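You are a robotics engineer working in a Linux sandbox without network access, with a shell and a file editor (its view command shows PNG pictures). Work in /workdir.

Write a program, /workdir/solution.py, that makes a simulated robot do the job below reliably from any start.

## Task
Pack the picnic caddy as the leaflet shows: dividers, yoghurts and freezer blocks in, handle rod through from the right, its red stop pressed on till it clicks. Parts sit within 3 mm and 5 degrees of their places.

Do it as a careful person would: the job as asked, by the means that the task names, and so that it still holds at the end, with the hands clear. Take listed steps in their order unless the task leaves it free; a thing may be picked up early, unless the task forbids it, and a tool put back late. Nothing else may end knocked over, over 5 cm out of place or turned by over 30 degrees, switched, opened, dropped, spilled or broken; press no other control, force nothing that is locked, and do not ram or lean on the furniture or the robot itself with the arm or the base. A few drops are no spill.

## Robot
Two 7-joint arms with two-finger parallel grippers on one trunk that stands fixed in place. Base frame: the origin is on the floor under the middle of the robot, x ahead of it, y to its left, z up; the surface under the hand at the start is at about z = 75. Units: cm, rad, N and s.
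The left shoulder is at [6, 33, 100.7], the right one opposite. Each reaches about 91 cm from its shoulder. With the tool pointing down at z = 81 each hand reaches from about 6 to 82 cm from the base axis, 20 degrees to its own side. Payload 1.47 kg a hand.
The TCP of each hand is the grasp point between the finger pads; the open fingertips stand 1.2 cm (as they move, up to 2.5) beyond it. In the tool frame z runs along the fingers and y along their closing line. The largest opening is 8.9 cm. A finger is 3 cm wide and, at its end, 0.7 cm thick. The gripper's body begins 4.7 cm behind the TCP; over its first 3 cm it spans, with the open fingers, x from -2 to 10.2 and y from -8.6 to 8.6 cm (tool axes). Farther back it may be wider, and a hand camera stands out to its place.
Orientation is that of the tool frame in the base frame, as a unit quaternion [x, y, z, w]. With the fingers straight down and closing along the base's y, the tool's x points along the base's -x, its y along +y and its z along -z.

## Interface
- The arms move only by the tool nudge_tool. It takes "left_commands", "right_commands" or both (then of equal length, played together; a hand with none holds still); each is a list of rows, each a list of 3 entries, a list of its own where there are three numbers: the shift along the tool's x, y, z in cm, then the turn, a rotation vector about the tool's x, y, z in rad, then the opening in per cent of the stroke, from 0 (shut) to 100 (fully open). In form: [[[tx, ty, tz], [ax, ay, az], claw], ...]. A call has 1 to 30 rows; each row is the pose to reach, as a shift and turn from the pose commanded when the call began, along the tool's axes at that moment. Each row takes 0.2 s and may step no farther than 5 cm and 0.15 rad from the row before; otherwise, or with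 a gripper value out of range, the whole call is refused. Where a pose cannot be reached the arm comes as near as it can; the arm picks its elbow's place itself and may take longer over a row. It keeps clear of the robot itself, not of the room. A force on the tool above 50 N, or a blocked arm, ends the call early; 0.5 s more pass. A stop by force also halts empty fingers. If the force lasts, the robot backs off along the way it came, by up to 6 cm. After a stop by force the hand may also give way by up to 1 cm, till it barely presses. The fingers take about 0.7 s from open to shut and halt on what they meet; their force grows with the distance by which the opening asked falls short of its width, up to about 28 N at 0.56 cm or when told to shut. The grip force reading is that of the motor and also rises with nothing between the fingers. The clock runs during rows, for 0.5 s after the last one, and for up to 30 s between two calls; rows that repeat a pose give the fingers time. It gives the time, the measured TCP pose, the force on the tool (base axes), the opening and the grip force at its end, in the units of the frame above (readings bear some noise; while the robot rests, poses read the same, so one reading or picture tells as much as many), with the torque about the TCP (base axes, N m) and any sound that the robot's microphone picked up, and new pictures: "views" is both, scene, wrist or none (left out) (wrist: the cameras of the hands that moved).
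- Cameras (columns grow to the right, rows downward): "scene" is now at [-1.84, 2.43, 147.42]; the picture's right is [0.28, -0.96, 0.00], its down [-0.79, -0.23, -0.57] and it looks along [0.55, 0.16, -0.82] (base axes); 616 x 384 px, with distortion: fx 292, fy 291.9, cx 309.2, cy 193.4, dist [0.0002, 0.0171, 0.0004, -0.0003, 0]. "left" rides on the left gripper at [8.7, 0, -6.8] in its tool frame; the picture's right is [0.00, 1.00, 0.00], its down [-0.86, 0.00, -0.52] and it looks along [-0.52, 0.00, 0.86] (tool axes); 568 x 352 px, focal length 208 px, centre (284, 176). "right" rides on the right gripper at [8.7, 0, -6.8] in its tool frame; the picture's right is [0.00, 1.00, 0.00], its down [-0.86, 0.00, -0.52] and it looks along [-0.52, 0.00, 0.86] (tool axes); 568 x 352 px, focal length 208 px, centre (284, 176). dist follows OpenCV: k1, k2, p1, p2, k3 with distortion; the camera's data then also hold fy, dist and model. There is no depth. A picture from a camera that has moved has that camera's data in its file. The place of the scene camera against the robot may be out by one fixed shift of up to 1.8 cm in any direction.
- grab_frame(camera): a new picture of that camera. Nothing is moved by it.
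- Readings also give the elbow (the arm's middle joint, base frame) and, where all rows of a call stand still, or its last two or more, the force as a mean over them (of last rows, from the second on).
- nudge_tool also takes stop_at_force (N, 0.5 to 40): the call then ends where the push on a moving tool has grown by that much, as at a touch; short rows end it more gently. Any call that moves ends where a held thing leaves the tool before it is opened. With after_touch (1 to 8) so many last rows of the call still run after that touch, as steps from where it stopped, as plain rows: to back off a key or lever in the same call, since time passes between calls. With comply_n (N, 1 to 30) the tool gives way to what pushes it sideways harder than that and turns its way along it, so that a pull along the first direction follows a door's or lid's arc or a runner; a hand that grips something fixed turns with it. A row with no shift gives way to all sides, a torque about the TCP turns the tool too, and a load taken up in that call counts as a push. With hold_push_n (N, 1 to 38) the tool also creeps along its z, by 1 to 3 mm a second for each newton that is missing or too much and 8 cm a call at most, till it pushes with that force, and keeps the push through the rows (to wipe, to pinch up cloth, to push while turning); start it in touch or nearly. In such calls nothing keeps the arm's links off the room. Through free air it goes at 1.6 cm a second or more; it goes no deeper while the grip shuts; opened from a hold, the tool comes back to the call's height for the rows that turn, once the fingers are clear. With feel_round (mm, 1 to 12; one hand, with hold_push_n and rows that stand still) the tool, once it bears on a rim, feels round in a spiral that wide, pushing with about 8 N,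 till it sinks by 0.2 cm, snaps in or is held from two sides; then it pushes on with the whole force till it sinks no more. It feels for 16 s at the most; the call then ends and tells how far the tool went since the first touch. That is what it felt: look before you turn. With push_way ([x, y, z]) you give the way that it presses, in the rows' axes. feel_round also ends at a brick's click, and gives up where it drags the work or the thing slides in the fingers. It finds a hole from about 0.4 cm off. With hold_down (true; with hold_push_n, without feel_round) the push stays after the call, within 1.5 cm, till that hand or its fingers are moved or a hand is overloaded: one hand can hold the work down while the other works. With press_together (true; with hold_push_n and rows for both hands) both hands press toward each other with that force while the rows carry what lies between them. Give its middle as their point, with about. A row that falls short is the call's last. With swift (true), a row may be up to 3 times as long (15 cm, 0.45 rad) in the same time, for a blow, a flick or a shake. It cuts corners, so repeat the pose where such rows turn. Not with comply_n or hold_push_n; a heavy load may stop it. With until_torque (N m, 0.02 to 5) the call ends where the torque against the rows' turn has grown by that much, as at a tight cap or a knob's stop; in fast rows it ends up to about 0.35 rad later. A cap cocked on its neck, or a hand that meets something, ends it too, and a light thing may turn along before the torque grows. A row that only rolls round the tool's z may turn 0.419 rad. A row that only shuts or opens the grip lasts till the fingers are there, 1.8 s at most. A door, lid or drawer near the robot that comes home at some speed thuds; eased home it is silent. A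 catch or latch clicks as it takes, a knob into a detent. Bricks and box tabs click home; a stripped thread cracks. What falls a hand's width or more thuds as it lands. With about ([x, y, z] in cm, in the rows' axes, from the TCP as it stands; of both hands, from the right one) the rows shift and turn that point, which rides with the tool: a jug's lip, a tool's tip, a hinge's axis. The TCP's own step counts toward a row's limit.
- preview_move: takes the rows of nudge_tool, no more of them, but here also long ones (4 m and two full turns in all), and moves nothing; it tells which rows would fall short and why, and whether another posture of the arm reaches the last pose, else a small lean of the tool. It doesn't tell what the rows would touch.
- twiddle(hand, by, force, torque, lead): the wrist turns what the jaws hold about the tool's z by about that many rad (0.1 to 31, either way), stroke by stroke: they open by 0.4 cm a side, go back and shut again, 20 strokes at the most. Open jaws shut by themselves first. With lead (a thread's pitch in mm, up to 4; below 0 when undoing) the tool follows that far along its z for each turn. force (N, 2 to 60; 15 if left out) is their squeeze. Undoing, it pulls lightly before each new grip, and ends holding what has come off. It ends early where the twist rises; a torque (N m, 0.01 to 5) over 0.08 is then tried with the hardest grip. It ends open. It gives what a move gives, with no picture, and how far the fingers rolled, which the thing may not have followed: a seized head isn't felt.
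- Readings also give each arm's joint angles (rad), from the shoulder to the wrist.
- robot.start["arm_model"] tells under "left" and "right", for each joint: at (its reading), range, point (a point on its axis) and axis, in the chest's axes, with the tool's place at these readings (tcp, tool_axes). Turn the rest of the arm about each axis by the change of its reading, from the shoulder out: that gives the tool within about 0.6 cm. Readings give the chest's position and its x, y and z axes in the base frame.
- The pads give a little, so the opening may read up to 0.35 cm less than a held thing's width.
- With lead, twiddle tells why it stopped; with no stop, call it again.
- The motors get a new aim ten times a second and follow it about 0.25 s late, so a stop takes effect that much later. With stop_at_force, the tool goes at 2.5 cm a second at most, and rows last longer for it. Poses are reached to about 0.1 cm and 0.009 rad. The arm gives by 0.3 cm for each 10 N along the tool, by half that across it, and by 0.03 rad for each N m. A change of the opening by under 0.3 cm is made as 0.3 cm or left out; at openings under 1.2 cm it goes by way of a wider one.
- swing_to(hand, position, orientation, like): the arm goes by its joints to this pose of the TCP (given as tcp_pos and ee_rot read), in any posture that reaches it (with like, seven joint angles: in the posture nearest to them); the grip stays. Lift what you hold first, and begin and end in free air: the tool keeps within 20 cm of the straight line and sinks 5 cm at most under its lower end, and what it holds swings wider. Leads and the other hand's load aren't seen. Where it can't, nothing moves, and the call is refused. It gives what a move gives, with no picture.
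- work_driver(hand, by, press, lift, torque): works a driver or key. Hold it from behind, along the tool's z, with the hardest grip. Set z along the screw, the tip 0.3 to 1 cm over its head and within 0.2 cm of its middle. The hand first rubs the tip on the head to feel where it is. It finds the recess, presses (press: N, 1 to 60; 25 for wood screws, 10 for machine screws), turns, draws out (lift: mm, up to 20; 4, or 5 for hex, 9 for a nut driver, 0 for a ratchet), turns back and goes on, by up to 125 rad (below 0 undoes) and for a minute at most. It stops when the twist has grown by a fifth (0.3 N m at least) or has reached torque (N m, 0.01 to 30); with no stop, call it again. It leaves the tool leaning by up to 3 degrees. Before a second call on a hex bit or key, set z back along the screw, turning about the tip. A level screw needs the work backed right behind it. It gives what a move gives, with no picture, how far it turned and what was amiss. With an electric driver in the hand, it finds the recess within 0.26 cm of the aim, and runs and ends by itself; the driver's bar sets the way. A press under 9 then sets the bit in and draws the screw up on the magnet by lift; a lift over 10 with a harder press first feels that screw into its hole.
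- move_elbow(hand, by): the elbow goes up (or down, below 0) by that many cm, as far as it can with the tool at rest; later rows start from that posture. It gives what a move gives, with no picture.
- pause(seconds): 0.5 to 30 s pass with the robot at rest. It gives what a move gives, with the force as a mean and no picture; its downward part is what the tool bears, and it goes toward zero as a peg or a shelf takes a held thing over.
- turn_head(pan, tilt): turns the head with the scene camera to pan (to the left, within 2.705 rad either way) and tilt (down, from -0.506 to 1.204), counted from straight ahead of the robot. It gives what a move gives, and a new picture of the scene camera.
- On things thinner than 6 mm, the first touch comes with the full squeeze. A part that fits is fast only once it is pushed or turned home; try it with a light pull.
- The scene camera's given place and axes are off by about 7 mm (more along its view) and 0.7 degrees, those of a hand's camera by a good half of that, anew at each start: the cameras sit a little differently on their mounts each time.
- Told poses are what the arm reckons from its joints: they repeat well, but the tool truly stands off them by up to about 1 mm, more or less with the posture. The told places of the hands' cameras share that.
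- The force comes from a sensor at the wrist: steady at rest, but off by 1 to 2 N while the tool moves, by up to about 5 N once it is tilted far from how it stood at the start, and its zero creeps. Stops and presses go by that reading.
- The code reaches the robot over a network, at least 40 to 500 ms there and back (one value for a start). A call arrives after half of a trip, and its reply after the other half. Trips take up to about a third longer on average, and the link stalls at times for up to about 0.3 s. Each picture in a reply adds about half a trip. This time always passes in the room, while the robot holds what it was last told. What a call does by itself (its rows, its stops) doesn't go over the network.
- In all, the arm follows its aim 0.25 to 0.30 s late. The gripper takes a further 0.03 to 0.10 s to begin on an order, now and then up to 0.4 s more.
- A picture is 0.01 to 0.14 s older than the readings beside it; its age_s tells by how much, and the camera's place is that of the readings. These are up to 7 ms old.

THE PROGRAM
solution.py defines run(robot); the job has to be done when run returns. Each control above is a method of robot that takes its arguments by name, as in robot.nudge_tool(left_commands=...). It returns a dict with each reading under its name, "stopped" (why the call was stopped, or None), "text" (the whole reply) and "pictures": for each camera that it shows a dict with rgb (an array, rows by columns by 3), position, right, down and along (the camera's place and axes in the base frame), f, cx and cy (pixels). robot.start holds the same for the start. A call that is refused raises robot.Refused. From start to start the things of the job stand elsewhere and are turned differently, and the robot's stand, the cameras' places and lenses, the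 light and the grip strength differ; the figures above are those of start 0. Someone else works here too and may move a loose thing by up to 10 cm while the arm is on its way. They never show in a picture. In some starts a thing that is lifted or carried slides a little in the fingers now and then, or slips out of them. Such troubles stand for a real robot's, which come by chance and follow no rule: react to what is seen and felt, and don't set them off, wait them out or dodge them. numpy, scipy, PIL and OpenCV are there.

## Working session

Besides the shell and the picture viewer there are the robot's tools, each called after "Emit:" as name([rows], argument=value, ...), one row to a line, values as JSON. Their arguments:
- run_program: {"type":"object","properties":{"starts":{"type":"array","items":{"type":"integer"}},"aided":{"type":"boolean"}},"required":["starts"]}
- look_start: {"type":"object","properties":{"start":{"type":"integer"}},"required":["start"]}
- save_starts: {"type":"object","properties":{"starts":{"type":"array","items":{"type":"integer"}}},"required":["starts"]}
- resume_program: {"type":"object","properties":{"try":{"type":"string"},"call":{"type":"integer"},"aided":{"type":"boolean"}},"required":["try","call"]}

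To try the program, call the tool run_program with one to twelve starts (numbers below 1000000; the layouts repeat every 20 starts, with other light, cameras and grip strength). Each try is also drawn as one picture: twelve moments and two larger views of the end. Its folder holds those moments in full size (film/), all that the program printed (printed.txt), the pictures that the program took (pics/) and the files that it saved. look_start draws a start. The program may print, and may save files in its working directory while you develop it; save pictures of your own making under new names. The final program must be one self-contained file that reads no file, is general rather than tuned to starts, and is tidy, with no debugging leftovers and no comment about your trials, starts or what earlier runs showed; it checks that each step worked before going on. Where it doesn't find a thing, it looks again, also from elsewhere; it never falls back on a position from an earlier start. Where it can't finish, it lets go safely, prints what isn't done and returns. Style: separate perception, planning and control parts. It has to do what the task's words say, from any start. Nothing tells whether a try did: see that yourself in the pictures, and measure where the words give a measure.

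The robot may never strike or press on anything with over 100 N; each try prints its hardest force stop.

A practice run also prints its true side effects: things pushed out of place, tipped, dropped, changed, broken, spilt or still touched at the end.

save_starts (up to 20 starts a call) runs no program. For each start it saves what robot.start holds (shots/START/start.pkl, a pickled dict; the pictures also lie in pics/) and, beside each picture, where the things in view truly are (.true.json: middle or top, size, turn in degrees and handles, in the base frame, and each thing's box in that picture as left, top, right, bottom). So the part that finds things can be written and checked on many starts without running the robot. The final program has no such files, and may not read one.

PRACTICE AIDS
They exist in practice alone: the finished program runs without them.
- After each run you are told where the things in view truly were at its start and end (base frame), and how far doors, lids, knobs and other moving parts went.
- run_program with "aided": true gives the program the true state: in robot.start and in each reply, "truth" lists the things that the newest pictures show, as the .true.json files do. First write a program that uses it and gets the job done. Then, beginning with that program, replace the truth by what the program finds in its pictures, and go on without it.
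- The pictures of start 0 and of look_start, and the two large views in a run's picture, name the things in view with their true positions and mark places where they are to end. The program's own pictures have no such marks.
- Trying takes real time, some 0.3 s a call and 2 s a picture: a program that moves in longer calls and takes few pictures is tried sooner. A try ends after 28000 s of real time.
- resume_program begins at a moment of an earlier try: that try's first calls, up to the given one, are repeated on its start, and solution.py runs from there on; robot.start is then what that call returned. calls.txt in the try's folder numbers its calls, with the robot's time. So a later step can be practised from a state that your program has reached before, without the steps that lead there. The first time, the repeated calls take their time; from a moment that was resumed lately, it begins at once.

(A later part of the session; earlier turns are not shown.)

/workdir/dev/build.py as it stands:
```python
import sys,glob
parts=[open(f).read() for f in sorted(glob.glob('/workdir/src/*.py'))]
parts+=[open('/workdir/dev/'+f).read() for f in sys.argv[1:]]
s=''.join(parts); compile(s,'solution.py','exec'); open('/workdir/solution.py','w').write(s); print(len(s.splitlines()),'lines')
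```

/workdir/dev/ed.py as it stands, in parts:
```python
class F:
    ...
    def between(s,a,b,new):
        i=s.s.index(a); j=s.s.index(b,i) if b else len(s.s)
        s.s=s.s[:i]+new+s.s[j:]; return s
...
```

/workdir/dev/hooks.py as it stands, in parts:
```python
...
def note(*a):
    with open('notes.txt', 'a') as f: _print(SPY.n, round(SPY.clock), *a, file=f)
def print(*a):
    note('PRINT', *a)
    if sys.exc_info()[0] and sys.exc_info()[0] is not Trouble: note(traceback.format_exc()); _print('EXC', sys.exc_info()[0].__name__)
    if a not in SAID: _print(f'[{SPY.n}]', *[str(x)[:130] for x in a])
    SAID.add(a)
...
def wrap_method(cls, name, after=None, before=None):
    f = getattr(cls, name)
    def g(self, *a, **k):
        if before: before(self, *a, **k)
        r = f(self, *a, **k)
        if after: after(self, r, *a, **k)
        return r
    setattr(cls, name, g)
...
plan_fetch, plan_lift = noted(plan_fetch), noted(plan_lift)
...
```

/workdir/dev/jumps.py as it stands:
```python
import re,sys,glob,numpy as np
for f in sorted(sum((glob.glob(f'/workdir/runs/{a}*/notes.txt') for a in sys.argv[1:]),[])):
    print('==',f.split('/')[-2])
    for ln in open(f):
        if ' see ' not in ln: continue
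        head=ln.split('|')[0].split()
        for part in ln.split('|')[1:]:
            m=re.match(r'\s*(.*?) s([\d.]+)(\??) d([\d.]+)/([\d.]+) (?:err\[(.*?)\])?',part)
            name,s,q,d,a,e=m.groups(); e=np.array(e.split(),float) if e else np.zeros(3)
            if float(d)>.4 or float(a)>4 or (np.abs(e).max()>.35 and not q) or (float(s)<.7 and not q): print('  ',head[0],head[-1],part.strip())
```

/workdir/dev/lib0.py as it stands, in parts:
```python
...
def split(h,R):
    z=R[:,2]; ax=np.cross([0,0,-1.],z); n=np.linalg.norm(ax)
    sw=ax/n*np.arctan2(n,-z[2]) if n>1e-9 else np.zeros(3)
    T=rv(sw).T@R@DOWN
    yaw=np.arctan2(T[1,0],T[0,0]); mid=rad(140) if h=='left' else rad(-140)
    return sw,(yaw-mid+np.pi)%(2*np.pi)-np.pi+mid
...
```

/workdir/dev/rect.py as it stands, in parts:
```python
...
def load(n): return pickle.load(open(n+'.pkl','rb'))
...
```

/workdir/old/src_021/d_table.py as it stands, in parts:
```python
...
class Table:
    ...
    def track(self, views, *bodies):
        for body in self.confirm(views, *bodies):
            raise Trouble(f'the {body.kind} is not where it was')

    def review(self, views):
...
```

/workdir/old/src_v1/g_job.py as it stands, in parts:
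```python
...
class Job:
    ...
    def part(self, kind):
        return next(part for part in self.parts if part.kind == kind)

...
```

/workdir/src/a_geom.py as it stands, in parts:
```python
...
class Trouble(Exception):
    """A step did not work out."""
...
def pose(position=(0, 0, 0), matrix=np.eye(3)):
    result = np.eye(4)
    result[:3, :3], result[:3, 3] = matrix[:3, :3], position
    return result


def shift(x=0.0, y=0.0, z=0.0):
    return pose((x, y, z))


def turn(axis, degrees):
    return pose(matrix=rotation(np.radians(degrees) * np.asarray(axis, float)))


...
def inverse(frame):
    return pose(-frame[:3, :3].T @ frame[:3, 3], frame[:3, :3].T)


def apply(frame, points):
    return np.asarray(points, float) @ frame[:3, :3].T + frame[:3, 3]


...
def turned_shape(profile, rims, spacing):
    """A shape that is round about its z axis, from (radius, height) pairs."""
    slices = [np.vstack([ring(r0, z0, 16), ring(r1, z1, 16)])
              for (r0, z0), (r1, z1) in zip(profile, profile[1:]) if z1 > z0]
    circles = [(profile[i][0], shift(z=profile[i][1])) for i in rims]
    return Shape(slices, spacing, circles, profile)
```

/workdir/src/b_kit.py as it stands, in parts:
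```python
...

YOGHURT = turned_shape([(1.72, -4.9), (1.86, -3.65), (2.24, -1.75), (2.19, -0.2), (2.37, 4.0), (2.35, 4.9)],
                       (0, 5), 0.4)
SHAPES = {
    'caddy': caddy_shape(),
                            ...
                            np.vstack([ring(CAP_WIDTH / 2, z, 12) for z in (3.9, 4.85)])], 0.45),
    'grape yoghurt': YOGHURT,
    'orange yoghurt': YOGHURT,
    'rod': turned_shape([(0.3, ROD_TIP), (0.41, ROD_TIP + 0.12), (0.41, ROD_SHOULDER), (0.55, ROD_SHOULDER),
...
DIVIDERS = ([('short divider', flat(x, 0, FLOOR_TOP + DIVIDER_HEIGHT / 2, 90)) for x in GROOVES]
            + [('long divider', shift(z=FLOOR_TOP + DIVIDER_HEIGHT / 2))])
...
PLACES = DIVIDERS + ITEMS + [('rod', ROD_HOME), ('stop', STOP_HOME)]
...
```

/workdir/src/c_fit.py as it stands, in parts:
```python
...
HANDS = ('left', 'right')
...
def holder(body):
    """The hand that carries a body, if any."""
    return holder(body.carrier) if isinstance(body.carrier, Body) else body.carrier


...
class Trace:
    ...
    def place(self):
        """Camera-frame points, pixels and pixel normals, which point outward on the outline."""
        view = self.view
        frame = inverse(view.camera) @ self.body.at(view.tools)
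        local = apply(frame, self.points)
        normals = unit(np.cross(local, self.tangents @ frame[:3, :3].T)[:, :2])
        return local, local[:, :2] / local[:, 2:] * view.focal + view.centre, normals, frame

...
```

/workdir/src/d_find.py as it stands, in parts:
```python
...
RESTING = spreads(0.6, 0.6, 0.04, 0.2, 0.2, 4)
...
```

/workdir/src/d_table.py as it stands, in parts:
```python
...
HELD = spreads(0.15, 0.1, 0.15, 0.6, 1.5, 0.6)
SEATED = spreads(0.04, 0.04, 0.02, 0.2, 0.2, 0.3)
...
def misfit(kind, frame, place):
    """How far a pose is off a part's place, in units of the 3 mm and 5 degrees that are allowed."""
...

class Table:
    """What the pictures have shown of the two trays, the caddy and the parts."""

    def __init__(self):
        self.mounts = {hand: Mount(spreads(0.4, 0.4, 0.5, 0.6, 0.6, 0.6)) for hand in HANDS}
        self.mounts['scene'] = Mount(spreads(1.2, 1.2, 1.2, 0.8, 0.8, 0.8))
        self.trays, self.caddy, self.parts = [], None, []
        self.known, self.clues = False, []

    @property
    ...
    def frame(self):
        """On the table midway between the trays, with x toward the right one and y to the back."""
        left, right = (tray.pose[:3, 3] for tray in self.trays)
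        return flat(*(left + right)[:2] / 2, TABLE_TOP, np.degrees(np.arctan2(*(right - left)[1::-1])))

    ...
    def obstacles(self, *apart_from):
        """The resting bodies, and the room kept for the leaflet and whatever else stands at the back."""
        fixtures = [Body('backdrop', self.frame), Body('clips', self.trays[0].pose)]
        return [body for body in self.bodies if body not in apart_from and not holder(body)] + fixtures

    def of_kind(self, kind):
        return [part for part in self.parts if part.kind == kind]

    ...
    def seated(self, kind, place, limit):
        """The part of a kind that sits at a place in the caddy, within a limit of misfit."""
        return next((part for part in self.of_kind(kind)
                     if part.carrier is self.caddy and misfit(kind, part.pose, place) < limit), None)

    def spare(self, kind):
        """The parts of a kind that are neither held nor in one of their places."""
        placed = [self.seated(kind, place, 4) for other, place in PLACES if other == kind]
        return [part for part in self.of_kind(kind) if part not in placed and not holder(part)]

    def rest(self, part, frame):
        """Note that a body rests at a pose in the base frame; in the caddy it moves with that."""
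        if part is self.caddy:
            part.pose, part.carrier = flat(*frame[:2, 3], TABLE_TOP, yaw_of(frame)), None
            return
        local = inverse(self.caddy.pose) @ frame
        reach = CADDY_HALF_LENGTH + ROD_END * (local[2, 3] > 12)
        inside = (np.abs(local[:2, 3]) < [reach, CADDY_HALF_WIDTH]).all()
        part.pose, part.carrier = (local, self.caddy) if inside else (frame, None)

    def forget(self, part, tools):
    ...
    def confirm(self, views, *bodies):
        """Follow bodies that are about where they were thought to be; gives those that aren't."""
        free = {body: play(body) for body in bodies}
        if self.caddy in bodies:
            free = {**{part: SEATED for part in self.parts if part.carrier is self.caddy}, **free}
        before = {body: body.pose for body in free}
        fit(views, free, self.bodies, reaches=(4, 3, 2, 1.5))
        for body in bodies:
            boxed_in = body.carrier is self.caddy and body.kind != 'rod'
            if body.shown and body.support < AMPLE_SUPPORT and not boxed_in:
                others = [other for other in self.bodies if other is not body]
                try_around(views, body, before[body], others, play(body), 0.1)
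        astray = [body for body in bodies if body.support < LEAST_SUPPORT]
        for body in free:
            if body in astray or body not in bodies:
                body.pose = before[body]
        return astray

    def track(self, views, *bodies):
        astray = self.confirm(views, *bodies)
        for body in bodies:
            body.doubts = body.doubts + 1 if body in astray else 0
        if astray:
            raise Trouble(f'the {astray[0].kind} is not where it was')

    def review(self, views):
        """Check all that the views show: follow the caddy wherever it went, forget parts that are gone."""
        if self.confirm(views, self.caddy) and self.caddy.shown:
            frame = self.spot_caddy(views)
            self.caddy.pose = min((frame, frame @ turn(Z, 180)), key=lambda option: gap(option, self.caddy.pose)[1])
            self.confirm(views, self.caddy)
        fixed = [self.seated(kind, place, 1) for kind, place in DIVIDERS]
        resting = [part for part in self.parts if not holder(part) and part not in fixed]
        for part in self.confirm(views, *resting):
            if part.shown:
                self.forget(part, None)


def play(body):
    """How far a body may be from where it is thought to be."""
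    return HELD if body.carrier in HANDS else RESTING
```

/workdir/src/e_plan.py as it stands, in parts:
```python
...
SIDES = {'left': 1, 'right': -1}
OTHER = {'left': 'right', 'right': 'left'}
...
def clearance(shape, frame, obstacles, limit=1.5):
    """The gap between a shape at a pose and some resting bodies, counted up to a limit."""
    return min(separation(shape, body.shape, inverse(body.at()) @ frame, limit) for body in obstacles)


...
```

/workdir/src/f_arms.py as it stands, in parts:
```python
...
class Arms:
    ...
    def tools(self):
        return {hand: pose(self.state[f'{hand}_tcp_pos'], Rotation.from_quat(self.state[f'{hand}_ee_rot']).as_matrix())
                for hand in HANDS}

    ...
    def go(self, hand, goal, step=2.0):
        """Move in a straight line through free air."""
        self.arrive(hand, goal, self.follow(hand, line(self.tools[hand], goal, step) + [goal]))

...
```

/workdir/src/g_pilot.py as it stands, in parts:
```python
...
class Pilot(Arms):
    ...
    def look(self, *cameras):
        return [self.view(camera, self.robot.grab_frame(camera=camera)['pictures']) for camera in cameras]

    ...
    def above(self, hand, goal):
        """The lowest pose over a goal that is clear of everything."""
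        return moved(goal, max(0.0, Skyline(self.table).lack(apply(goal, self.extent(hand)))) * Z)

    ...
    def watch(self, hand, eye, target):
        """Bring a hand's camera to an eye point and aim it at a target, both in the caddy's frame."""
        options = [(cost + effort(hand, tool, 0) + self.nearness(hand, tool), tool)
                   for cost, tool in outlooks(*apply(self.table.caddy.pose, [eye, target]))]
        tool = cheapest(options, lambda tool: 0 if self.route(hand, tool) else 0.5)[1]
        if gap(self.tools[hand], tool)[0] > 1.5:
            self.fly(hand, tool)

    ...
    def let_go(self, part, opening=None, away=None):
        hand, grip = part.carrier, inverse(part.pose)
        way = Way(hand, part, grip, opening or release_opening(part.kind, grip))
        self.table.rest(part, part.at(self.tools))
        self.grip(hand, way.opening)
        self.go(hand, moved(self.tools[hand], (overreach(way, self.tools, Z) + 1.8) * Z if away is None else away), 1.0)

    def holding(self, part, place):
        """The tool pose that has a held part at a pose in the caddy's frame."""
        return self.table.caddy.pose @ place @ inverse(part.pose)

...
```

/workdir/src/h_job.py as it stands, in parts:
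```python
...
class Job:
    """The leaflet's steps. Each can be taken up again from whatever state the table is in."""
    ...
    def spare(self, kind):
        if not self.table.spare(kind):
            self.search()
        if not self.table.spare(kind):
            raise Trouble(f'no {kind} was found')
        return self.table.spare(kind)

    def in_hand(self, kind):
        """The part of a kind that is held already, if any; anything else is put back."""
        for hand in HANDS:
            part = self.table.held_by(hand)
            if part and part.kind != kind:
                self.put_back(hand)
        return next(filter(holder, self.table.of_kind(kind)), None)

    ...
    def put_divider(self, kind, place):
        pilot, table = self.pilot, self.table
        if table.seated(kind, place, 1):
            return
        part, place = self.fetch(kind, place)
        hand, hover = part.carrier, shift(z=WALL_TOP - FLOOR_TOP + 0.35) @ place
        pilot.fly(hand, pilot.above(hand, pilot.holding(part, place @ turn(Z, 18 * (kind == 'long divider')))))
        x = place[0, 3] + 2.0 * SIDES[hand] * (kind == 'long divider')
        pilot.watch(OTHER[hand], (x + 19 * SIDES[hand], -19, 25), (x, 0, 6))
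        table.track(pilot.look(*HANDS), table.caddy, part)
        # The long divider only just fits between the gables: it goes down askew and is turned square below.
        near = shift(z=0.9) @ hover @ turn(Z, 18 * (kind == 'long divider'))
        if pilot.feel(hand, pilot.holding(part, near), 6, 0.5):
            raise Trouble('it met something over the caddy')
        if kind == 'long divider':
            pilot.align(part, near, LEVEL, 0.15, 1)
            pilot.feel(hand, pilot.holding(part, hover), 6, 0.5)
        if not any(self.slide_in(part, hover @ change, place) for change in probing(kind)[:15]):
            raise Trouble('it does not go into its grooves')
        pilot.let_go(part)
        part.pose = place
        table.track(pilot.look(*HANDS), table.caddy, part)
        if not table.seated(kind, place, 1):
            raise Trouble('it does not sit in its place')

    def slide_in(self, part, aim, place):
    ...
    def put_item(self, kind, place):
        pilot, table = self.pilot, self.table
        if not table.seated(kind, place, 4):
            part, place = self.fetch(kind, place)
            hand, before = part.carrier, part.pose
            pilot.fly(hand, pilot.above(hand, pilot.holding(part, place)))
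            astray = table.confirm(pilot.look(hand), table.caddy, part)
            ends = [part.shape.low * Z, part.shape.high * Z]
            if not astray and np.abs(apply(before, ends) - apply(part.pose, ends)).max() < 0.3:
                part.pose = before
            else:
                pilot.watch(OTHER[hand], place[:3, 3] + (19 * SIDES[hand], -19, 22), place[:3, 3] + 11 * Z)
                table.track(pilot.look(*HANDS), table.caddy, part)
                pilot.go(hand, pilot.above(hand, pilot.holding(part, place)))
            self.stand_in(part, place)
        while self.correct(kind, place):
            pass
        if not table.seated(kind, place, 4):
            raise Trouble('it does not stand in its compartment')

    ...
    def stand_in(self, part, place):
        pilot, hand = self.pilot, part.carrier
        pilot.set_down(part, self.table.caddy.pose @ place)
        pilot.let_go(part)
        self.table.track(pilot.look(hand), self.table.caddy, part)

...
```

```bash
cd /workdir; export OMP_NUM_THREADS=1 OPENBLAS_NUM_THREADS=1; cat > /tmp/e1.py <<'EOF'
import sys; sys.path.insert(0,'dev'); from ed import F
with F('src/b_kit.py') as f:
    f.between("YOGHURT = turned_shape(", "SHAPES = {", '''def yoghurt_shape(*radii):
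    return turned_shape(list(zip(radii, (-4.9, -3.65, -1.65, -0.3, 1.5, 3.4, 4.9))), (0, 6), 0.4)


''')
    f.sub("'grape yoghurt': YOGHURT,", "'grape yoghurt': yoghurt_shape(1.69, 1.83, 2.21, 2.16, 2.28, 2.3, 2.35),")
    f.sub("'orange yoghurt': YOGHURT,", "'orange yoghurt': yoghurt_shape(1.7, 1.85, 2.24, 2.18, 2.33, 2.39, 2.36),")
with F('src/d_table.py') as f:
    f.sub('''class Table:
''', '''def in_grooves(kind, frame):
    """The place of a divider that stands so near to it that it has to be in those grooves; else None."""
    return next((place for other, place in DIVIDERS
                 if other == kind and misfit(kind, frame, place) < 3 and abs(frame[2, 3] - place[2, 3]) < 0.3), None)


def play(body):
    """How far a body may be from where it is thought to be."""
    if body.carrier in HANDS:
        return HELD
    return SEATED if body.carrier and in_grooves(body.kind, body.pose) is not None else RESTING


class Table:
''')
    f.between("\n\ndef play(body):\n    \"\"\"How far a body may be from where it is thought to be.\"\"\"\n    return HELD if", None, "")
    f.sub("""        placed = [self.seated(kind, place, 4) for other, place in PLACES if other == kind]
""", """        placed = [self.seated(kind, place, 1 if 'divider' in kind else 4) for other, place in PLACES if other == kind]
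""")
    f.sub("""        part.pose, part.carrier = (local, self.caddy) if inside else (frame, None)
""", """        place = in_grooves(part.kind, local)
        part.pose, part.carrier = (local if place is None else place, self.caddy) if inside else (frame, None)
""")
    f.sub("""        for body in free:
            if body in astray or body not in bodies:
                body.pose = before[body]
        return astray
""", """        for body in bodies:
            body.doubts = body.doubts + 1 if body in astray else 0
        for body in free:
            if body in astray or free[body] is SEATED:
                body.pose = before[body]
        return astray
""")
    f.sub("""        astray = self.confirm(views, *bodies)
        for body in bodies:
            body.doubts = body.doubts + 1 if body in astray else 0
        if astray:
            raise Trouble(f'the {astray[0].kind} is not where it was')
""", """        for body in self.confirm(views, *bodies):
            raise Trouble(f'the {body.kind} is not where it was')
""")
    f.sub("""        fixed = [self.seated(kind, place, 1) for kind, place in DIVIDERS]
        resting = [part for part in self.parts if not holder(part) and part not in fixed]
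""", """        resting = [part for part in self.parts if not holder(part) and (part.doubts or play(part) is RESTING)]
""")
with F('src/h_job.py') as f:
    f.sub("""        pilot.let_go(part)
        part.pose = place
        table.track(pilot.look(*HANDS), table.caddy, part)
        if not table.seated(kind, place, 1):
            raise Trouble('it does not sit in its place')
""", """        part.pose = inverse(pilot.tools[hand]) @ table.caddy.pose @ place
        pilot.let_go(part)
        table.track(pilot.look(*HANDS), table.caddy, part)
""")
    f.between("            astray = table.confirm(pilot.look(hand), table.caddy, part)", "            self.stand_in(part, place)\n        while", """            if table.confirm(pilot.look(hand), table.caddy, part) or slide(part, before) > 0.3:
                pilot.watch(OTHER[hand], place[:3, 3] + (19 * SIDES[hand], -19, 22), place[:3, 3] + 11 * Z)
                table.track(pilot.look(*HANDS), table.caddy, part)
            # Unless it has clearly slid, it was seen better before it was gripped.
            if slide(part, before) < 0.35:
                part.pose = before
            else:
                pilot.go(hand, pilot.above(hand, pilot.holding(part, place)))
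""")
with F('src/d_table.py') as f:
    f.sub('''def in_grooves(''', '''def slide(body, before):
    """How far either end of a body lies from where it was with another pose."""
    ends = [body.shape.low * Z, body.shape.high * Z]
    return float(np.abs(apply(before, ends) - apply(body.pose, ends)).max())


def in_grooves(''')
EOF
python /tmp/e1.py; tail -8 src/d_table.py; python dev/k7.py 021_start5 022; python dev/k2.py 019 020 022
```

```text
        if self.confirm(views, self.caddy) and self.caddy.shown:
            frame = self.spot_caddy(views)
            self.caddy.pose = min((frame, frame @ turn(Z, 180)), key=lambda option: gap(option, self.caddy.pose)[1])
            self.confirm(views, self.caddy)
        resting = [part for part in self.parts if not holder(part) and (part.doubts or play(part) is RESTING)]
        for part in self.confirm(views, *resting):
            if part.shown:
                self.forget(part, None)
/021_start5 | 160 | grape | [0] | 0 [-0.15  0.07 -0.  ]  | S [-0.08  0.17 -0.01] tilt 0.6 foot 0.13 s0.72 | B [-0.05  0.1  -0.01] tilt 0.2 foot 0.10 s0.78
022_start35 | 322 | freez | [0] | 0 [ 0.12 -0.04 -1.37]  | S [-0.04 -0.02  0.04] tilt 0.2 foot 1.41 s0.91 | B [ 0.   -0.04  0.03] tilt 0.5 foot 1.41 s0.90
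022_start42 | 189 | grape | [0] | 0 [-0.12  0.    0.05]  | S [-0.23  0.04  0.1 ] tilt 2.4 foot 0.32 s0.87 | B [-0.19  0.03  0.1 ] tilt 1.6 foot 0.20 s0.84
022_start42 | 224 | grape | [0] | 0 [-0.15 -0.07 -0.01]  | S [-0.12 -0.06  0.  ] tilt 1.1 foot 0.10 s0.78 | B [-0.12 -0.05 -0.02] tilt 0.9 foot 0.09 s0.79
022_start44 | 229 | grape | [0] | 0 [-0.06  0.02  0.1 ]  | S [-0.04  0.01  0.04] tilt 0.3 foot 0.07 s0.81 | B [-0.02  0.01  0.02] tilt 0.4 foot 0.09 s0.74
022_start44 | 294 | grape | [0] | 0 [-0.06 -0.03  0.12]  | S [-0.16 -0.    0.06] tilt 0.2 foot 0.16 s0.83 | B [-0.17 -0.    0.06] tilt 0.3 foot 0.15 s0.85
022_start47 | 220 | grape | [0] | 0 [-0.06 -0.02  0.1 ]  | S [-0.03 -0.04  0.05] tilt 1.1 foot 0.10 s0.83 | B [-0.05 -0.09  0.07] tilt 0.6 foot 0.08 s0.85
019_start0 [] worst 0.16 short divider | true min orange 1.75 false max long d 1.85 | margin 0.32 long divider 35s
019_start2 [] worst 0.09 grape yoghurt | true min orange 1.75 false max long d 1.77 | margin 0.44 long divider 31s
019_start3 [] worst 0.13 long divider | true min orange 1.89 false max long d 1.81 | margin 0.42 short divider 36s
019_start4 [] worst 0.17 short divider | true min orange 1.70 false max long d 1.84 | margin 0.18 short divider 34s
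019_start5 [] worst 0.12 rod | true min orange 1.79 false max long d 1.82 | margin 0.37 long divider 29s
019_start6 [] worst 0.14 orange yoghurt | true min orange 1.65 false max long d 1.70 | margin 0.44 long divider 35s
020_start27 [] worst 0.14 short divider | true min orange 1.75 false max long d 1.67 | margin 0.51 short divider 38s
020_start28 [] worst 0.25 short divider | true min short  1.81 false max long d 1.82 | margin 0.26 short divider 28s
020_start29 ['short divider'] worst 0.15 stop | true min short  1.76 false max long d 1.63 | margin 0.42 long divider 27s
020_start30 [] worst 0.10 caddy | true min orange 1.77 false max long d 1.87 | margin 0.29 long divider 33s
020_start31 [] worst 0.18 short divider | true min short  1.52 false max long d 1.78 | margin 0.13 short divider 31s
020_start32 [] worst 0.13 short divider | true min orange 1.69 false max rod 1.83 | margin 0.31 long divider 34s
022_start35 [] worst 0.16 freezer block | true min orange 1.58 false max long d 1.89 | margin 0.36 long divider 26s
022_start42 [] worst 0.14 grape yoghurt | true min orange 1.75 false max long d 1.89 | margin 0.33 long divider 28s
022_start44 [] worst 0.26 short divider | true min short  1.91 false max long d 1.85 | margin 0.35 long divider 31s
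022_start47 [] worst 0.13 freezer block | true min orange 1.72 false max rod 1.67 | margin 0.60 long divider 36s
```

```bash
cd /workdir; export OMP_NUM_THREADS=1 OPENBLAS_NUM_THREADS=1; python dev/jumps.py 022 | cut -c1-200 | head; cat > dev/moved.py <<'EOF'

# ---- development: emulated moves by someone else (the belief is shifted), and blocks set off centre ----
RNG2 = np.random.default_rng(int(time.time()) + 1)
MOVED = set()
def shifted(table, part):
    for _ in range(200):
        d, a = RNG2.uniform(3, 10), RNG2.uniform(0, 6.28)
        fr = pose(part.pose[:3, 3] + d * np.array([np.cos(a), np.sin(a), 0]), turn(Z, RNG2.uniform(-25, 25) * (part.kind != 'caddy' or 0.15)) @ part.pose)
        others = [b for b in table.obstacles(part, *(table.trays if part is not table.caddy else [])) if b.carrier is not part and (b.kind != 'clips' or part.kind == 'caddy')]
        if clearance(part.shape, fr, others) > 0.8 and apply(inverse(table.frame), fr[:3, 3])[1] > (-9 if part is not table.caddy else -3):
            note('MOVED', part.kind, part.pose[:2, 3], '-> belief', fr[:2, 3]); part.pose = fr; return
_fetch = Job.fetch
def fetch(self, kind, place):
    t = self.table
    if kind not in MOVED and RNG2.random() < 0.6 and not self.in_hand(kind):
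        MOVED.add(kind)
        if RNG2.random() < 0.3 and 'caddy' not in MOVED: MOVED.add('caddy'); shifted(t, t.caddy)
        else: shifted(t, plan_fetch(t, t.spare(kind), place)[1].part)
    return _fetch(self, kind, place)
Job.fetch = fetch
for nm, kind in (('fetch_rod', 'rod'), ('fetch_stop', 'stop')):
    def before(s, *a, kind=kind):
        if kind not in MOVED: MOVED.add(kind); shifted(s.table, s.table.of_kind(kind)[0])
    wrap_method(Job, nm, before=before)
_stand_in = Job.stand_in
def stand_in(self, part, place):
    if part.kind == 'freezer block' and not part.corrections:
        a = RNG2.uniform(0, 6.28); _stand_in(self, part, shift(0.3 * np.cos(a), 0.3 * np.sin(a)) @ place); part.pose = place
    else: _stand_in(self, part, place)
Job.stand_in = stand_in
EOF
python dev/build.py hooks.py moved.py
```

```text
== 022_start35
   61 l+r short divider s0.76 d0.39/0.1 err[-0.15 -0.51  0.16] tilt 0
   65 s+l+r freezer block s0.96 d0.28/0.0 err[-0.01 -0.37  0.05] tilt 0
   65 s+l+r short divider s0.87 d0.10/0.1 err[-0.12 -0.46  0.25] tilt 0
   322 r freezer block@r s0.79 d1.31/0.6 err[0.02 0.02 0.16] tilt 0
== 022_start42
== 022_start44
   229 l grape yoghurt@l s0.98 d0.39/2.1 err[-0.09  0.43 -0.15] tilt 0
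   294 l grape yoghurt@l s0.81 d0.60/0.4 err[ 0.18 -0.62 -0.04] tilt 0
   298 l+r grape yoghurt@l s0.81 d0.46/0.1 err[ 0.1  -0.16  0.15] tilt 0
2482 lines
```

Emit:
run_program(starts=[48,49,50], aided=true)

```text
start 48: the program ran to its end; ended at 1113 s after 565 calls; force stops 0; side effects: none; picture: runs/023_start48/film.png
truly, at the start (base frame, cm): wooden picnic caddy middle [45.2, 11.1, 82.8], turned 145.0 degrees; short divider middle [42.7, 48.4, 77.8], turned -90.0 degrees; short divider middle [42.7, 33.6, 77.8], turned -90.0 degrees; short divider middle [37.7, 48.4, 77.8], turned -90.0 degrees; long divider middle [47.5, 41.0, 77.8], turned -90.0 degrees; handle rod middle [32.3, 41.0, 77.0], turned -74.0 degrees; sealed grape yoghurt middle [42.9, -10.5, 80.3], turned -89.0 degrees; sealed grape yoghurt middle [43.0, -18.1, 80.3], turned -89.0 degrees; sealed grape yoghurt middle [43.2, -25.7, 80.3], turned -89.0 degrees; blue freezer block middle [43.3, -33.3, 80.2], turned -89.0 degrees; sealed orange yoghurt middle [33.7, -10.7, 80.3], turned -89.0 degrees; sealed orange yoghurt middle [33.8, -18.3, 80.3], turned -89.0 degrees; sealed orange yoghurt middle [34.0, -25.9, 80.3], turned -89.0 degrees; blue freezer block middle [34.1, -33.5, 80.2], turned -89.0 degrees; red end stop middle [37.3, 33.6, 76.3], turned -90.0 degrees; right caddy tray middle [38.5, -22.0, 75.6], turned -89.0 degrees
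truly, at the end (base frame, cm): wooden picnic caddy middle [45.7, 9.0, 82.8], turned -91.0 degrees; short divider middle [45.7, 9.0, 78.1], turned -1.0 degrees; short divider middle [45.8, 14.7, 78.1], turned -1.0 degrees; short divider middle [45.5, 3.3, 78.1], turned -1.0 degrees; long divider middle [45.7, 9.0, 78.1], turned 89.0 degrees; handle rod middle [45.7, 8.8, 88.9], turned -1.0 degrees; sealed grape yoghurt middle [48.7, 17.4, 80.6], turned -92.0 degrees; sealed grape yoghurt middle [48.5, 6.2, 80.6], turned -92.0 degrees; sealed grape yoghurt middle [48.3, 0.4, 80.6], turned -92.0 degrees; blue freezer block middle [48.7, 11.8, 80.5], turned -93.0 degrees; sealed orange yoghurt middle [43.0, 17.5, 80.6], turned -92.0 degrees; sealed orange yoghurt middle [42.9, 11.9, 80.6], turned -92.0 degrees; sealed orange yoghurt middle [42.6, 0.6, 80.6], turned -91.0 degrees; blue freezer block middle [42.7, 6.2, 80.5], turned -91.0 degrees; red end stop middle [46.0, 22.0, 88.9], turned -1.0 degrees; left caddy tray middle [39.4, 41.0, 75.9], turned -90.0 degrees
[54] put in the short divider: the caddy is not where it was
[204] put in the freezer block: the freezer block is not where it was
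[286] put in the grape yoghurt: the grape yoghurt is not where it was
[356] put in the orange yoghurt: the orange yoghurt is not where it was
[434] thread the rod: the rod is not where it was
[507] press the stop on: the stop is not where it was
[565] The caddy is packed.
calls 565 clock 1113

start 49: the program ran to its end; ended at 1143 s after 551 calls; force stops 1, the hardest at 50 N; side effects: none; picture: runs/023_start49/film.png
truly, at the start (base frame, cm): wooden picnic caddy middle [53.8, 19.8, 82.8], turned -85.0 degrees; short divider middle [46.7, 57.2, 77.8], turned -89.0 degrees; short divider middle [47.0, 42.4, 77.8], turned -89.0 degrees; short divider middle [41.7, 57.1, 77.8], turned -89.0 degrees; long divider middle [51.6, 49.9, 77.8], turned -89.0 degrees; handle rod middle [36.4, 49.6, 77.0], turned -73.0 degrees; sealed grape yoghurt middle [48.9, 0.9, 80.3], turned -91.0 degrees; sealed grape yoghurt middle [48.8, -6.7, 80.3], turned -91.0 degrees; sealed grape yoghurt middle [48.8, -14.3, 80.3], turned -91.0 degrees; blue freezer block middle [48.7, -21.9, 80.2], turned -91.0 degrees; sealed orange yoghurt middle [39.7, 1.0, 80.3], turned -91.0 degrees; sealed orange yoghurt middle [39.6, -6.6, 80.3], turned -91.0 degrees; sealed orange yoghurt middle [39.6, -14.2, 80.3], turned -91.0 degrees; blue freezer block middle [39.5, -21.8, 80.2], turned -91.0 degrees; red end stop middle [41.6, 42.3, 76.3], turned -89.0 degrees; right caddy tray middle [44.2, -10.5, 75.6], turned -91.0 degrees
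truly, at the end (base frame, cm): wooden picnic caddy middle [54.0, 19.7, 82.8], turned -85.0 degrees; short divider middle [53.6, 25.4, 78.1], turned 4.0 degrees; short divider middle [54.1, 19.8, 78.1], turned 5.0 degrees; short divider middle [54.5, 14.1, 78.1], turned 5.0 degrees; long divider middle [54.1, 19.8, 78.1], turned -85.0 degrees; handle rod middle [54.1, 19.6, 88.9], turned -175.0 degrees; sealed grape yoghurt middle [57.0, 16.9, 80.6], turned -87.0 degrees; sealed grape yoghurt middle [56.1, 28.2, 80.6], turned -86.0 degrees; sealed grape yoghurt middle [57.6, 11.4, 80.6], turned -87.0 degrees; blue freezer block middle [51.5, 16.8, 80.5], turned -86.0 degrees; sealed orange yoghurt middle [51.1, 22.2, 80.6], turned -86.0 degrees; sealed orange yoghurt middle [50.6, 27.9, 80.6], turned -86.0 degrees; sealed orange yoghurt middle [51.8, 10.8, 80.6], turned -87.0 degrees; blue freezer block middle [56.7, 22.7, 80.5], turned -86.0 degrees; red end stop middle [53.0, 32.7, 88.9], turned 5.0 degrees; left caddy tray middle [43.6, 49.8, 75.9], turned -89.0 degrees
[36] put in the short divider: the caddy is not where it was
[180] put in the freezer block: the freezer block is not where it was
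[269] put in the grape yoghurt: the grape yoghurt is not where it was
[347] put in the orange yoghurt: the orange yoghurt is not where it was
[427] thread the rod: the fingers met something on their way to the rod
[494] press the stop on: the stop is not where it was
[551] The caddy is packed.
calls 551 clock 1143

start 50: the program ran to its end; ended at 499 s after 355 calls; force stops 1, the hardest at 56 N; side effects: none; picture: runs/023_start50/film.png
truly, at the start (base frame, cm): wooden picnic caddy middle [49.6, 0.4, 82.8], turned 138.0 degrees; short divider middle [46.0, 41.1, 77.8], turned -88.0 degrees; short divider middle [46.4, 26.3, 77.8], turned -88.0 degrees; short divider middle [41.0, 41.0, 77.8], turned -88.0 degrees; long divider middle [51.0, 33.9, 77.8], turned -88.0 degrees; handle rod middle [35.8, 33.4, 77.0], turned -72.0 degrees; sealed grape yoghurt middle [47.5, -20.1, 80.3], turned -88.0 degrees; sealed grape yoghurt middle [47.8, -27.7, 80.3], turned -88.0 degrees; sealed grape yoghurt middle [48.1, -35.3, 80.3], turned -88.0 degrees; blue freezer block middle [48.3, -42.9, 80.2], turned -88.0 degrees; sealed orange yoghurt middle [38.4, -20.4, 80.3], turned -88.0 degrees; sealed orange yoghurt middle [38.6, -28.0, 80.3], turned -88.0 degrees; sealed orange yoghurt middle [38.9, -35.6, 80.3], turned -88.0 degrees; blue freezer block middle [39.1, -43.2, 80.2], turned -88.0 degrees; red end stop middle [41.0, 26.2, 76.3], turned -88.0 degrees; right caddy tray middle [43.3, -31.6, 75.6], turned -88.0 degrees
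truly, at the end (base frame, cm): wooden picnic caddy middle [50.7, 15.1, 82.8], turned -83.0 degrees; short divider middle [42.9, 50.1, 77.8], turned -80.0 degrees; short divider middle [53.4, 15.4, 81.1], turned 5.0 degrees; short divider middle [50.0, 20.8, 78.1], turned 7.0 degrees; long divider middle [48.8, 43.5, 77.8], turned -81.0 degrees; handle rod middle [33.8, 41.3, 77.0], turned 43.0 degrees; sealed grape yoghurt middle [47.5, -20.1, 80.3], turned -88.0 degrees; sealed grape yoghurt middle [47.8, -27.7, 80.3], turned -88.0 degrees; sealed grape yoghurt middle [48.1, -35.3, 80.3], turned -88.0 degrees; blue freezer block middle [48.3, -42.9, 80.2], turned -88.0 degrees; sealed orange yoghurt middle [38.4, -20.4, 80.3], turned -88.0 degrees; sealed orange yoghurt middle [38.6, -28.0, 80.3], turned -88.0 degrees; sealed orange yoghurt middle [38.9, -35.6, 80.3], turned -88.0 degrees; blue freezer block middle [39.1, -43.2, 80.2], turned -88.0 degrees; red end stop middle [39.9, 34.8, 76.3], turned -81.0 degrees; mug middle [62.0, 39.5, 79.7], turned 110.0 degrees
[43] put in the short divider: the left hand fell short by 3.8 cm (stopped in row 15 (left hand): the force on the tool passed its limi
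[259] put in the short divider: it does not go into its grooves
[344] put in the short divider: the left hand fell short by 0.7 cm (out of reach)
[345] put in the short divider: the left hand fell short by 12.1 cm (out of reach)
[346] put in the short divider: the left hand fell short by 10.8 cm (out of reach)
[347] put in the short divider: the left hand fell short by 9.0 cm (out of reach)
[348] put in the short divider: the left hand fell short by 8.0 cm (out of reach)
[349] clearing up: the left hand fell short by 25.8 cm (out of reach)
[353] clearing up: the left hand fell short by 29.2 cm (out of reach)
[355] Not done: put in the short divider; put in the short divider; put in the long divider; put in the freezer block; put in the freeze
calls 355 clock 499
```

```bash
cd /workdir; grep -v -E "orange yoghurt s" runs/023_start50/notes.txt | awk '$1<=75' | cut -c1-230 | head -40; awk '$1>=36 && $1<=46' runs/023_start50/log.txt | cut -c1-200;  echo; grep -n -i -E "MOVED|passed its limit" runs/023_start49/notes.txt | cut -c1-250
```

```text
0 0 STEP find the kit
24 46 calibrated [] caddy [49.7   0.48] 138 | caddy err[0.1  0.08 0.09] tilt 0 | orange err[-0.02 -0.01  0.01] tilt 0 | orange err[-0.08  0.01  0.  ] tilt 0 | orange err[-0.06 -0.03  0.01] tilt 0 | grape  err[0.   0.   0.01] tilt 
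24 46 STEP turn the label to the front
24 46   turn 0.37 left [0.   5.84 5.18] to [49.7   0.48]
27 83   see l | caddy s1.00 d0.02/0.1 err[0.1  0.06 0.09] tilt 0
29 86   feel left 7 False short [0.07 0.02 0.04] [ 0.   0.3 -0.1]
30 88   grip left caddy asked 0 got 0.79 27.4
35 100   feel left 5 False short [-0.06 -0.    0.04] [-0.1  0.1 -3.4]
36 103   feel left 4 True short [-0.03  0.03  1.06] [-0.3  0.5 -2.3]
40 106   see l+s | caddy s0.98 d0.11/0.2 err[-0.06 -0.03  0.05] tilt 0
40 106 STEP put in the short divider
40 106 MOVED caddy [49.64  0.57] -> belief [44.66 -2.39]
40 106   plan short divider 0.7 left [46.5  26.36 77.82] tool z [ 0.  0. -1.] grip [0.   0.   1.81] yaw 92 open 2.2 0.2s
43 115    ! nudge_tool stops so far: 1, the hardest at 56 N | heard: None
43 115    ! nudge_tool stopped in row 15 (left hand): the force on the tool passed its limit at 56 N (the readings are from after the stop); the commanded pose is now the measured one | heard: None
43 115 PRINT put in the short divider: the left hand fell short by 3.8 cm (stopped in row 15 (left hand): the force on the tool passed its limit at 56 N (the readings are from after the stop); the commanded pose is now the measure
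43 115 RECOVER
44 116    ! nudge_tool stops so far: 1, the hardest at 56 N | heard: None
47 116   see s+l+r | caddy s0.43 d0.00/0.0 err[ -5.34 -19.19   0.05] tilt 0
47 116   see s+l+r | caddy s0.98 d0.96/0.7 err[-0.02  0.02  0.07] tilt 0
47 116 FORGET short divider [46.5  26.36 77.82]
47 116 FORGET stop [41.05 26.23 76.28]
48 126    ! nudge_tool stops so far: 1, the hardest at 56 N | heard: None
50 130    ! nudge_tool stops so far: 1, the hardest at 56 N | heard: None
52 135    ! nudge_tool stops so far: 1, the hardest at 56 N | heard: None
54 139    ! nudge_tool stops so far: 1, the hardest at 56 N | heard: None
55 139   see l+l+l+l | caddy s0.99 d0.01/0.1 err[-0.03  0.01  0.06] tilt 0
55 139 FORGET freezer block [ 48.38 -42.81  80.23]
55 139   rest short divider  [37.97 49.85 77.39] [ 0. -0.  1.] 0.98
55 139   rest stop  [39.87 34.88 76.29] [ 0. -0.  1.] 0.93
56 149    ! nudge_tool stops so far: 1, the hardest at 56 N | heard: None
58 153    ! nudge_tool stops so far: 1, the hardest at 56 N | heard: None
60 157    ! nudge_tool stops so far: 1, the hardest at 56 N | heard: None
62 162    ! nudge_tool stops so far: 1, the hardest at 56 N | heard: None
63 162   see l+l+l+l | caddy s0.97 d0.04/0.2 err[0.   0.03 0.06] tilt 0
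64 170    ! nudge_tool stops so far: 1, the hardest at 56 N | heard: None
66 175    ! nudge_tool stops so far: 1, the hardest at 56 N | heard: None
68 180    ! nudge_tool stops so far: 1, the hardest at 56 N | heard: None
70 184    ! nudge_tool stops so far: 1, the hardest at 56 N | heard: None
71 184   see l+l+l+l | caddy s0.98 d0.01/0.0 err[-0.01  0.03  0.06] tilt 0
36 nudge_tool 102.6 {'stop_at_force': 4} ('L', 17, [55.51, 0.55, 80.27], [21.62, 18.49, 121.59], 2.005, 0.79, [-0.3, 0.5, -2.3]) STOP
37 nudge_tool 104.1 {} ('L', 2, [55.5, 0.55, 80.26], [21.4, 18.49, 121.61], 2.009, 2.97, [0.0, 0.1, 0.2]) 
38 nudge_tool 105.9 {} ('L', 6, [55.55, 0.55, 89.64], [19.41, 20.6, 124.19], 2.044, 2.97, [0.0, 0.3, 0.0]) 
41 nudge_tool 108.0 {} ('L', 2, [55.53, 0.54, 89.63], [19.41, 20.6, 124.19], 2.044, 2.16, [-0.1, 0.3, 0.0]) 
42 nudge_tool 111.5 {} ('L', 14, [51.01, 13.45, 91.62], [13.8, 29.01, 129.21], 0.401, 2.16, [0.0, -1.2, -0.4]) 
43 nudge_tool 115.3 {} ('L', 15, [46.72, 26.47, 88.38], [9.18, 33.09, 130.29], -1.353, 2.16, [-0.4, 0.0, 0.3]) STOP
44 nudge_tool 116.4 {} ('L', 2, [46.72, 26.41, 89.76], [8.4, 33.4, 130.4], -1.342, 2.16, [0.0, 0.3, 0.1]) 

5:24 45 MOVED caddy [53.83 19.79] -> belief [44.48 20.96]
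82:172 304 MOVED freezer block [ 39.41 -21.9 ] -> belief [ 39.32 -25.38]
135:263 508 MOVED grape yoghurt [ 48.79 -14.28] -> belief [50.92 -9.12]
181:344 727 MOVED orange yoghurt [ 39.47 -14.35] -> belief [ 46.53 -10.18]
219:420 892 MOVED rod [36.49 49.54] -> belief [39.7  51.08]
248:489 1020 MOVED stop [41.51 42.29] -> belief [37.67 37.34]
281:547 1129    ! nudge_tool stopped in row 3 (left hand): the force on the tool passed its limit at 50 N (the readings are from after the stop); the commanded pose is now the measured one | heard: snap
```

View /workdir/runs/023_start50/film.png

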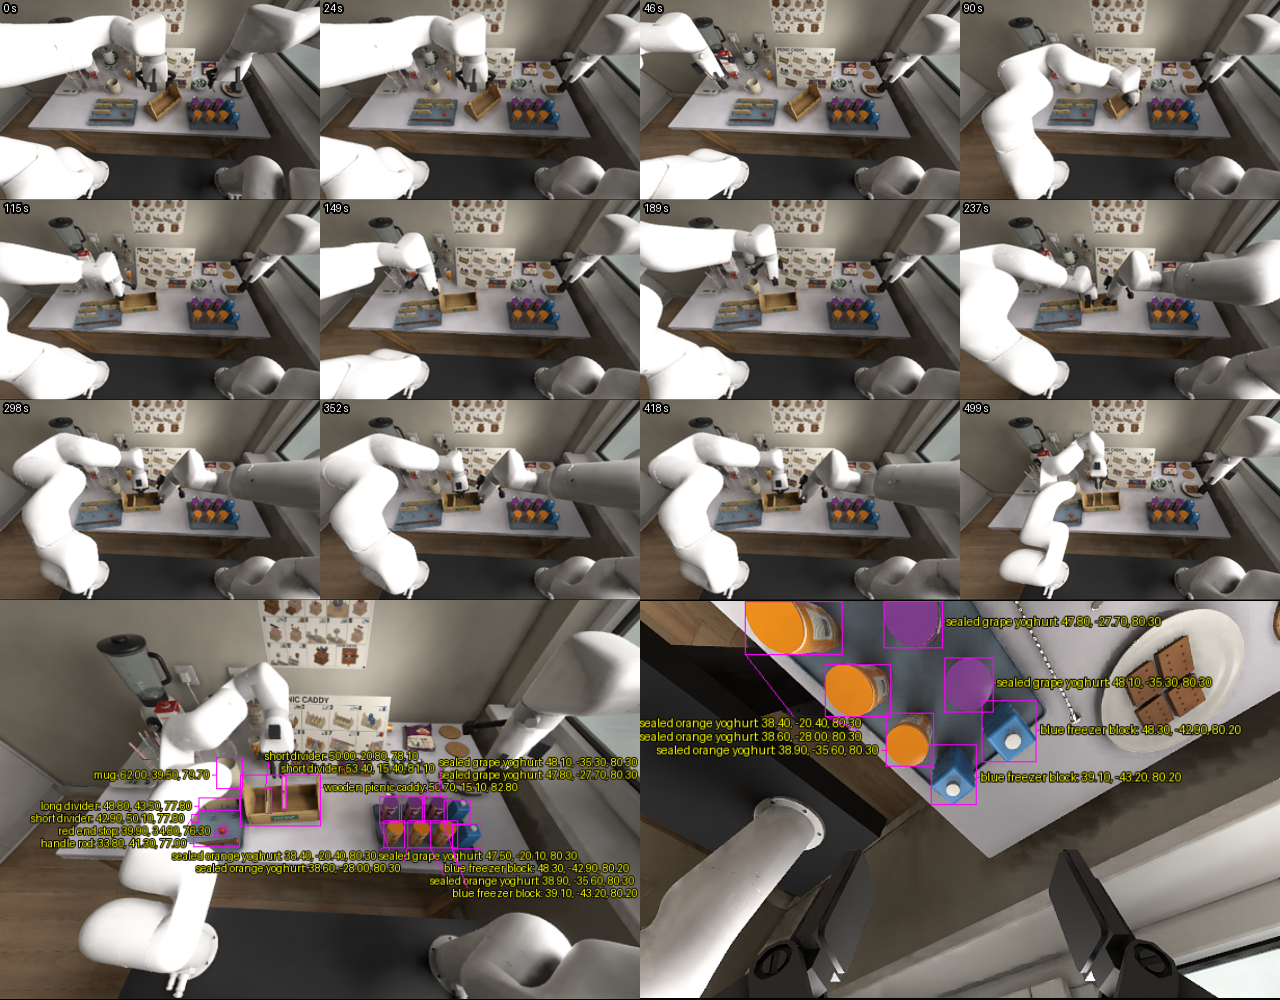

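```bash
cd /workdir; export OMP_NUM_THREADS=1 OPENBLAS_NUM_THREADS=1; cat > dev/who_moved.py <<'EOF'
import glob, pickle, sys, json, numpy as np
n = 0
for dd in sorted(sum((glob.glob(f'/workdir/runs/{a}*') for a in sys.argv[1:]), [])):
    fs = sorted(glob.glob(dd + '/v*.pkl'))
    if len(fs) < 13: continue
    s = int(dd.split('start')[1]) % 20
    first = json.load(open(f'/workdir/shots/{s}/pics/000_scene.true.json'))['things']
    known = [(t['name'], np.array(t['centre'])) for t in first]; n += 1; said = set()
    for f in fs:
        d = pickle.load(open(f, 'rb'))
        for t in d.get('truth') or []:
            c = np.array(t['centre']); same = [np.linalg.norm(c - p) for nm, p in known if nm == t['name']]
            if not same: known.append((t['name'], c)); continue
            z0 = [p[2] for nm, p in known if nm == t['name']][0]
            if min(same) > 1 and abs(c[2] - z0) < 0.15 and (t['name'], tuple(c.round())) not in said:
                said.add((t['name'], tuple(c.round()))); known.append((t['name'], c)); print(dd[-11:], f[-8:-4], t['name'], c, round(min(same), 1))
print(n, 'runs')
EOF
python dev/who_moved.py 01 02 | cut -c1-110 | head -70
```

```text
/017_start3 0039 wooden picnic caddy [49.1 18.5 82.8] 3.5
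/019_start3 0039 wooden picnic caddy [49.1 18.5 82.8] 3.5
/019_start3 0437 red end stop [50.5 37.5 76.3] 10.7
/019_start4 0039 wooden picnic caddy [58.8 19.5 82.8] 2.6
/019_start6 0039 wooden picnic caddy [52.3  1.1 82.8] 3.4
020_start31 0038 wooden picnic caddy [48.1 26.6 82.8] 3.5
020_start32 0040 wooden picnic caddy [51.5  8.3 82.8] 3.5
021_start13 0038 wooden picnic caddy [49.6  5.  82.8] 3.4
/021_start5 0039 blue freezer block [ 40.3 -42.5  80.2] 3.1
/021_start5 0099 sealed orange yoghurt [ 32.7 -27.5  80.3] 1.1
/021_start5 0140 sealed grape yoghurt [ 44.2 -34.5  80.3] 1.3
022_start44 0039 wooden picnic caddy [58.9 19.5 82.8] 2.6
023_start48 0053 wooden picnic caddy [45.5  8.9 82.8] 2.2
023_start50 0045 wooden picnic caddy [50.  16.8 82.8] 16.4
023_start50 0045 short divider [42.8 50.1 77.8] 9.3
023_start50 0045 short divider [45.2 35.6 77.8] 5.6
023_start50 0045 short divider [37.9 49.4 77.8] 4.9
023_start50 0045 long divider [48.8 43.5 77.8] 9.8
023_start50 0045 handle rod [33.8 41.3 77. ] 8.1
023_start50 0045 red end stop [39.9 34.8 76.3] 8.7
023_start50 0057 left caddy tray [40.8 42.8 75.9] 9.5
023_start50 0112 wooden picnic caddy [50.5 15.  82.8] 1.9
33 runs
```

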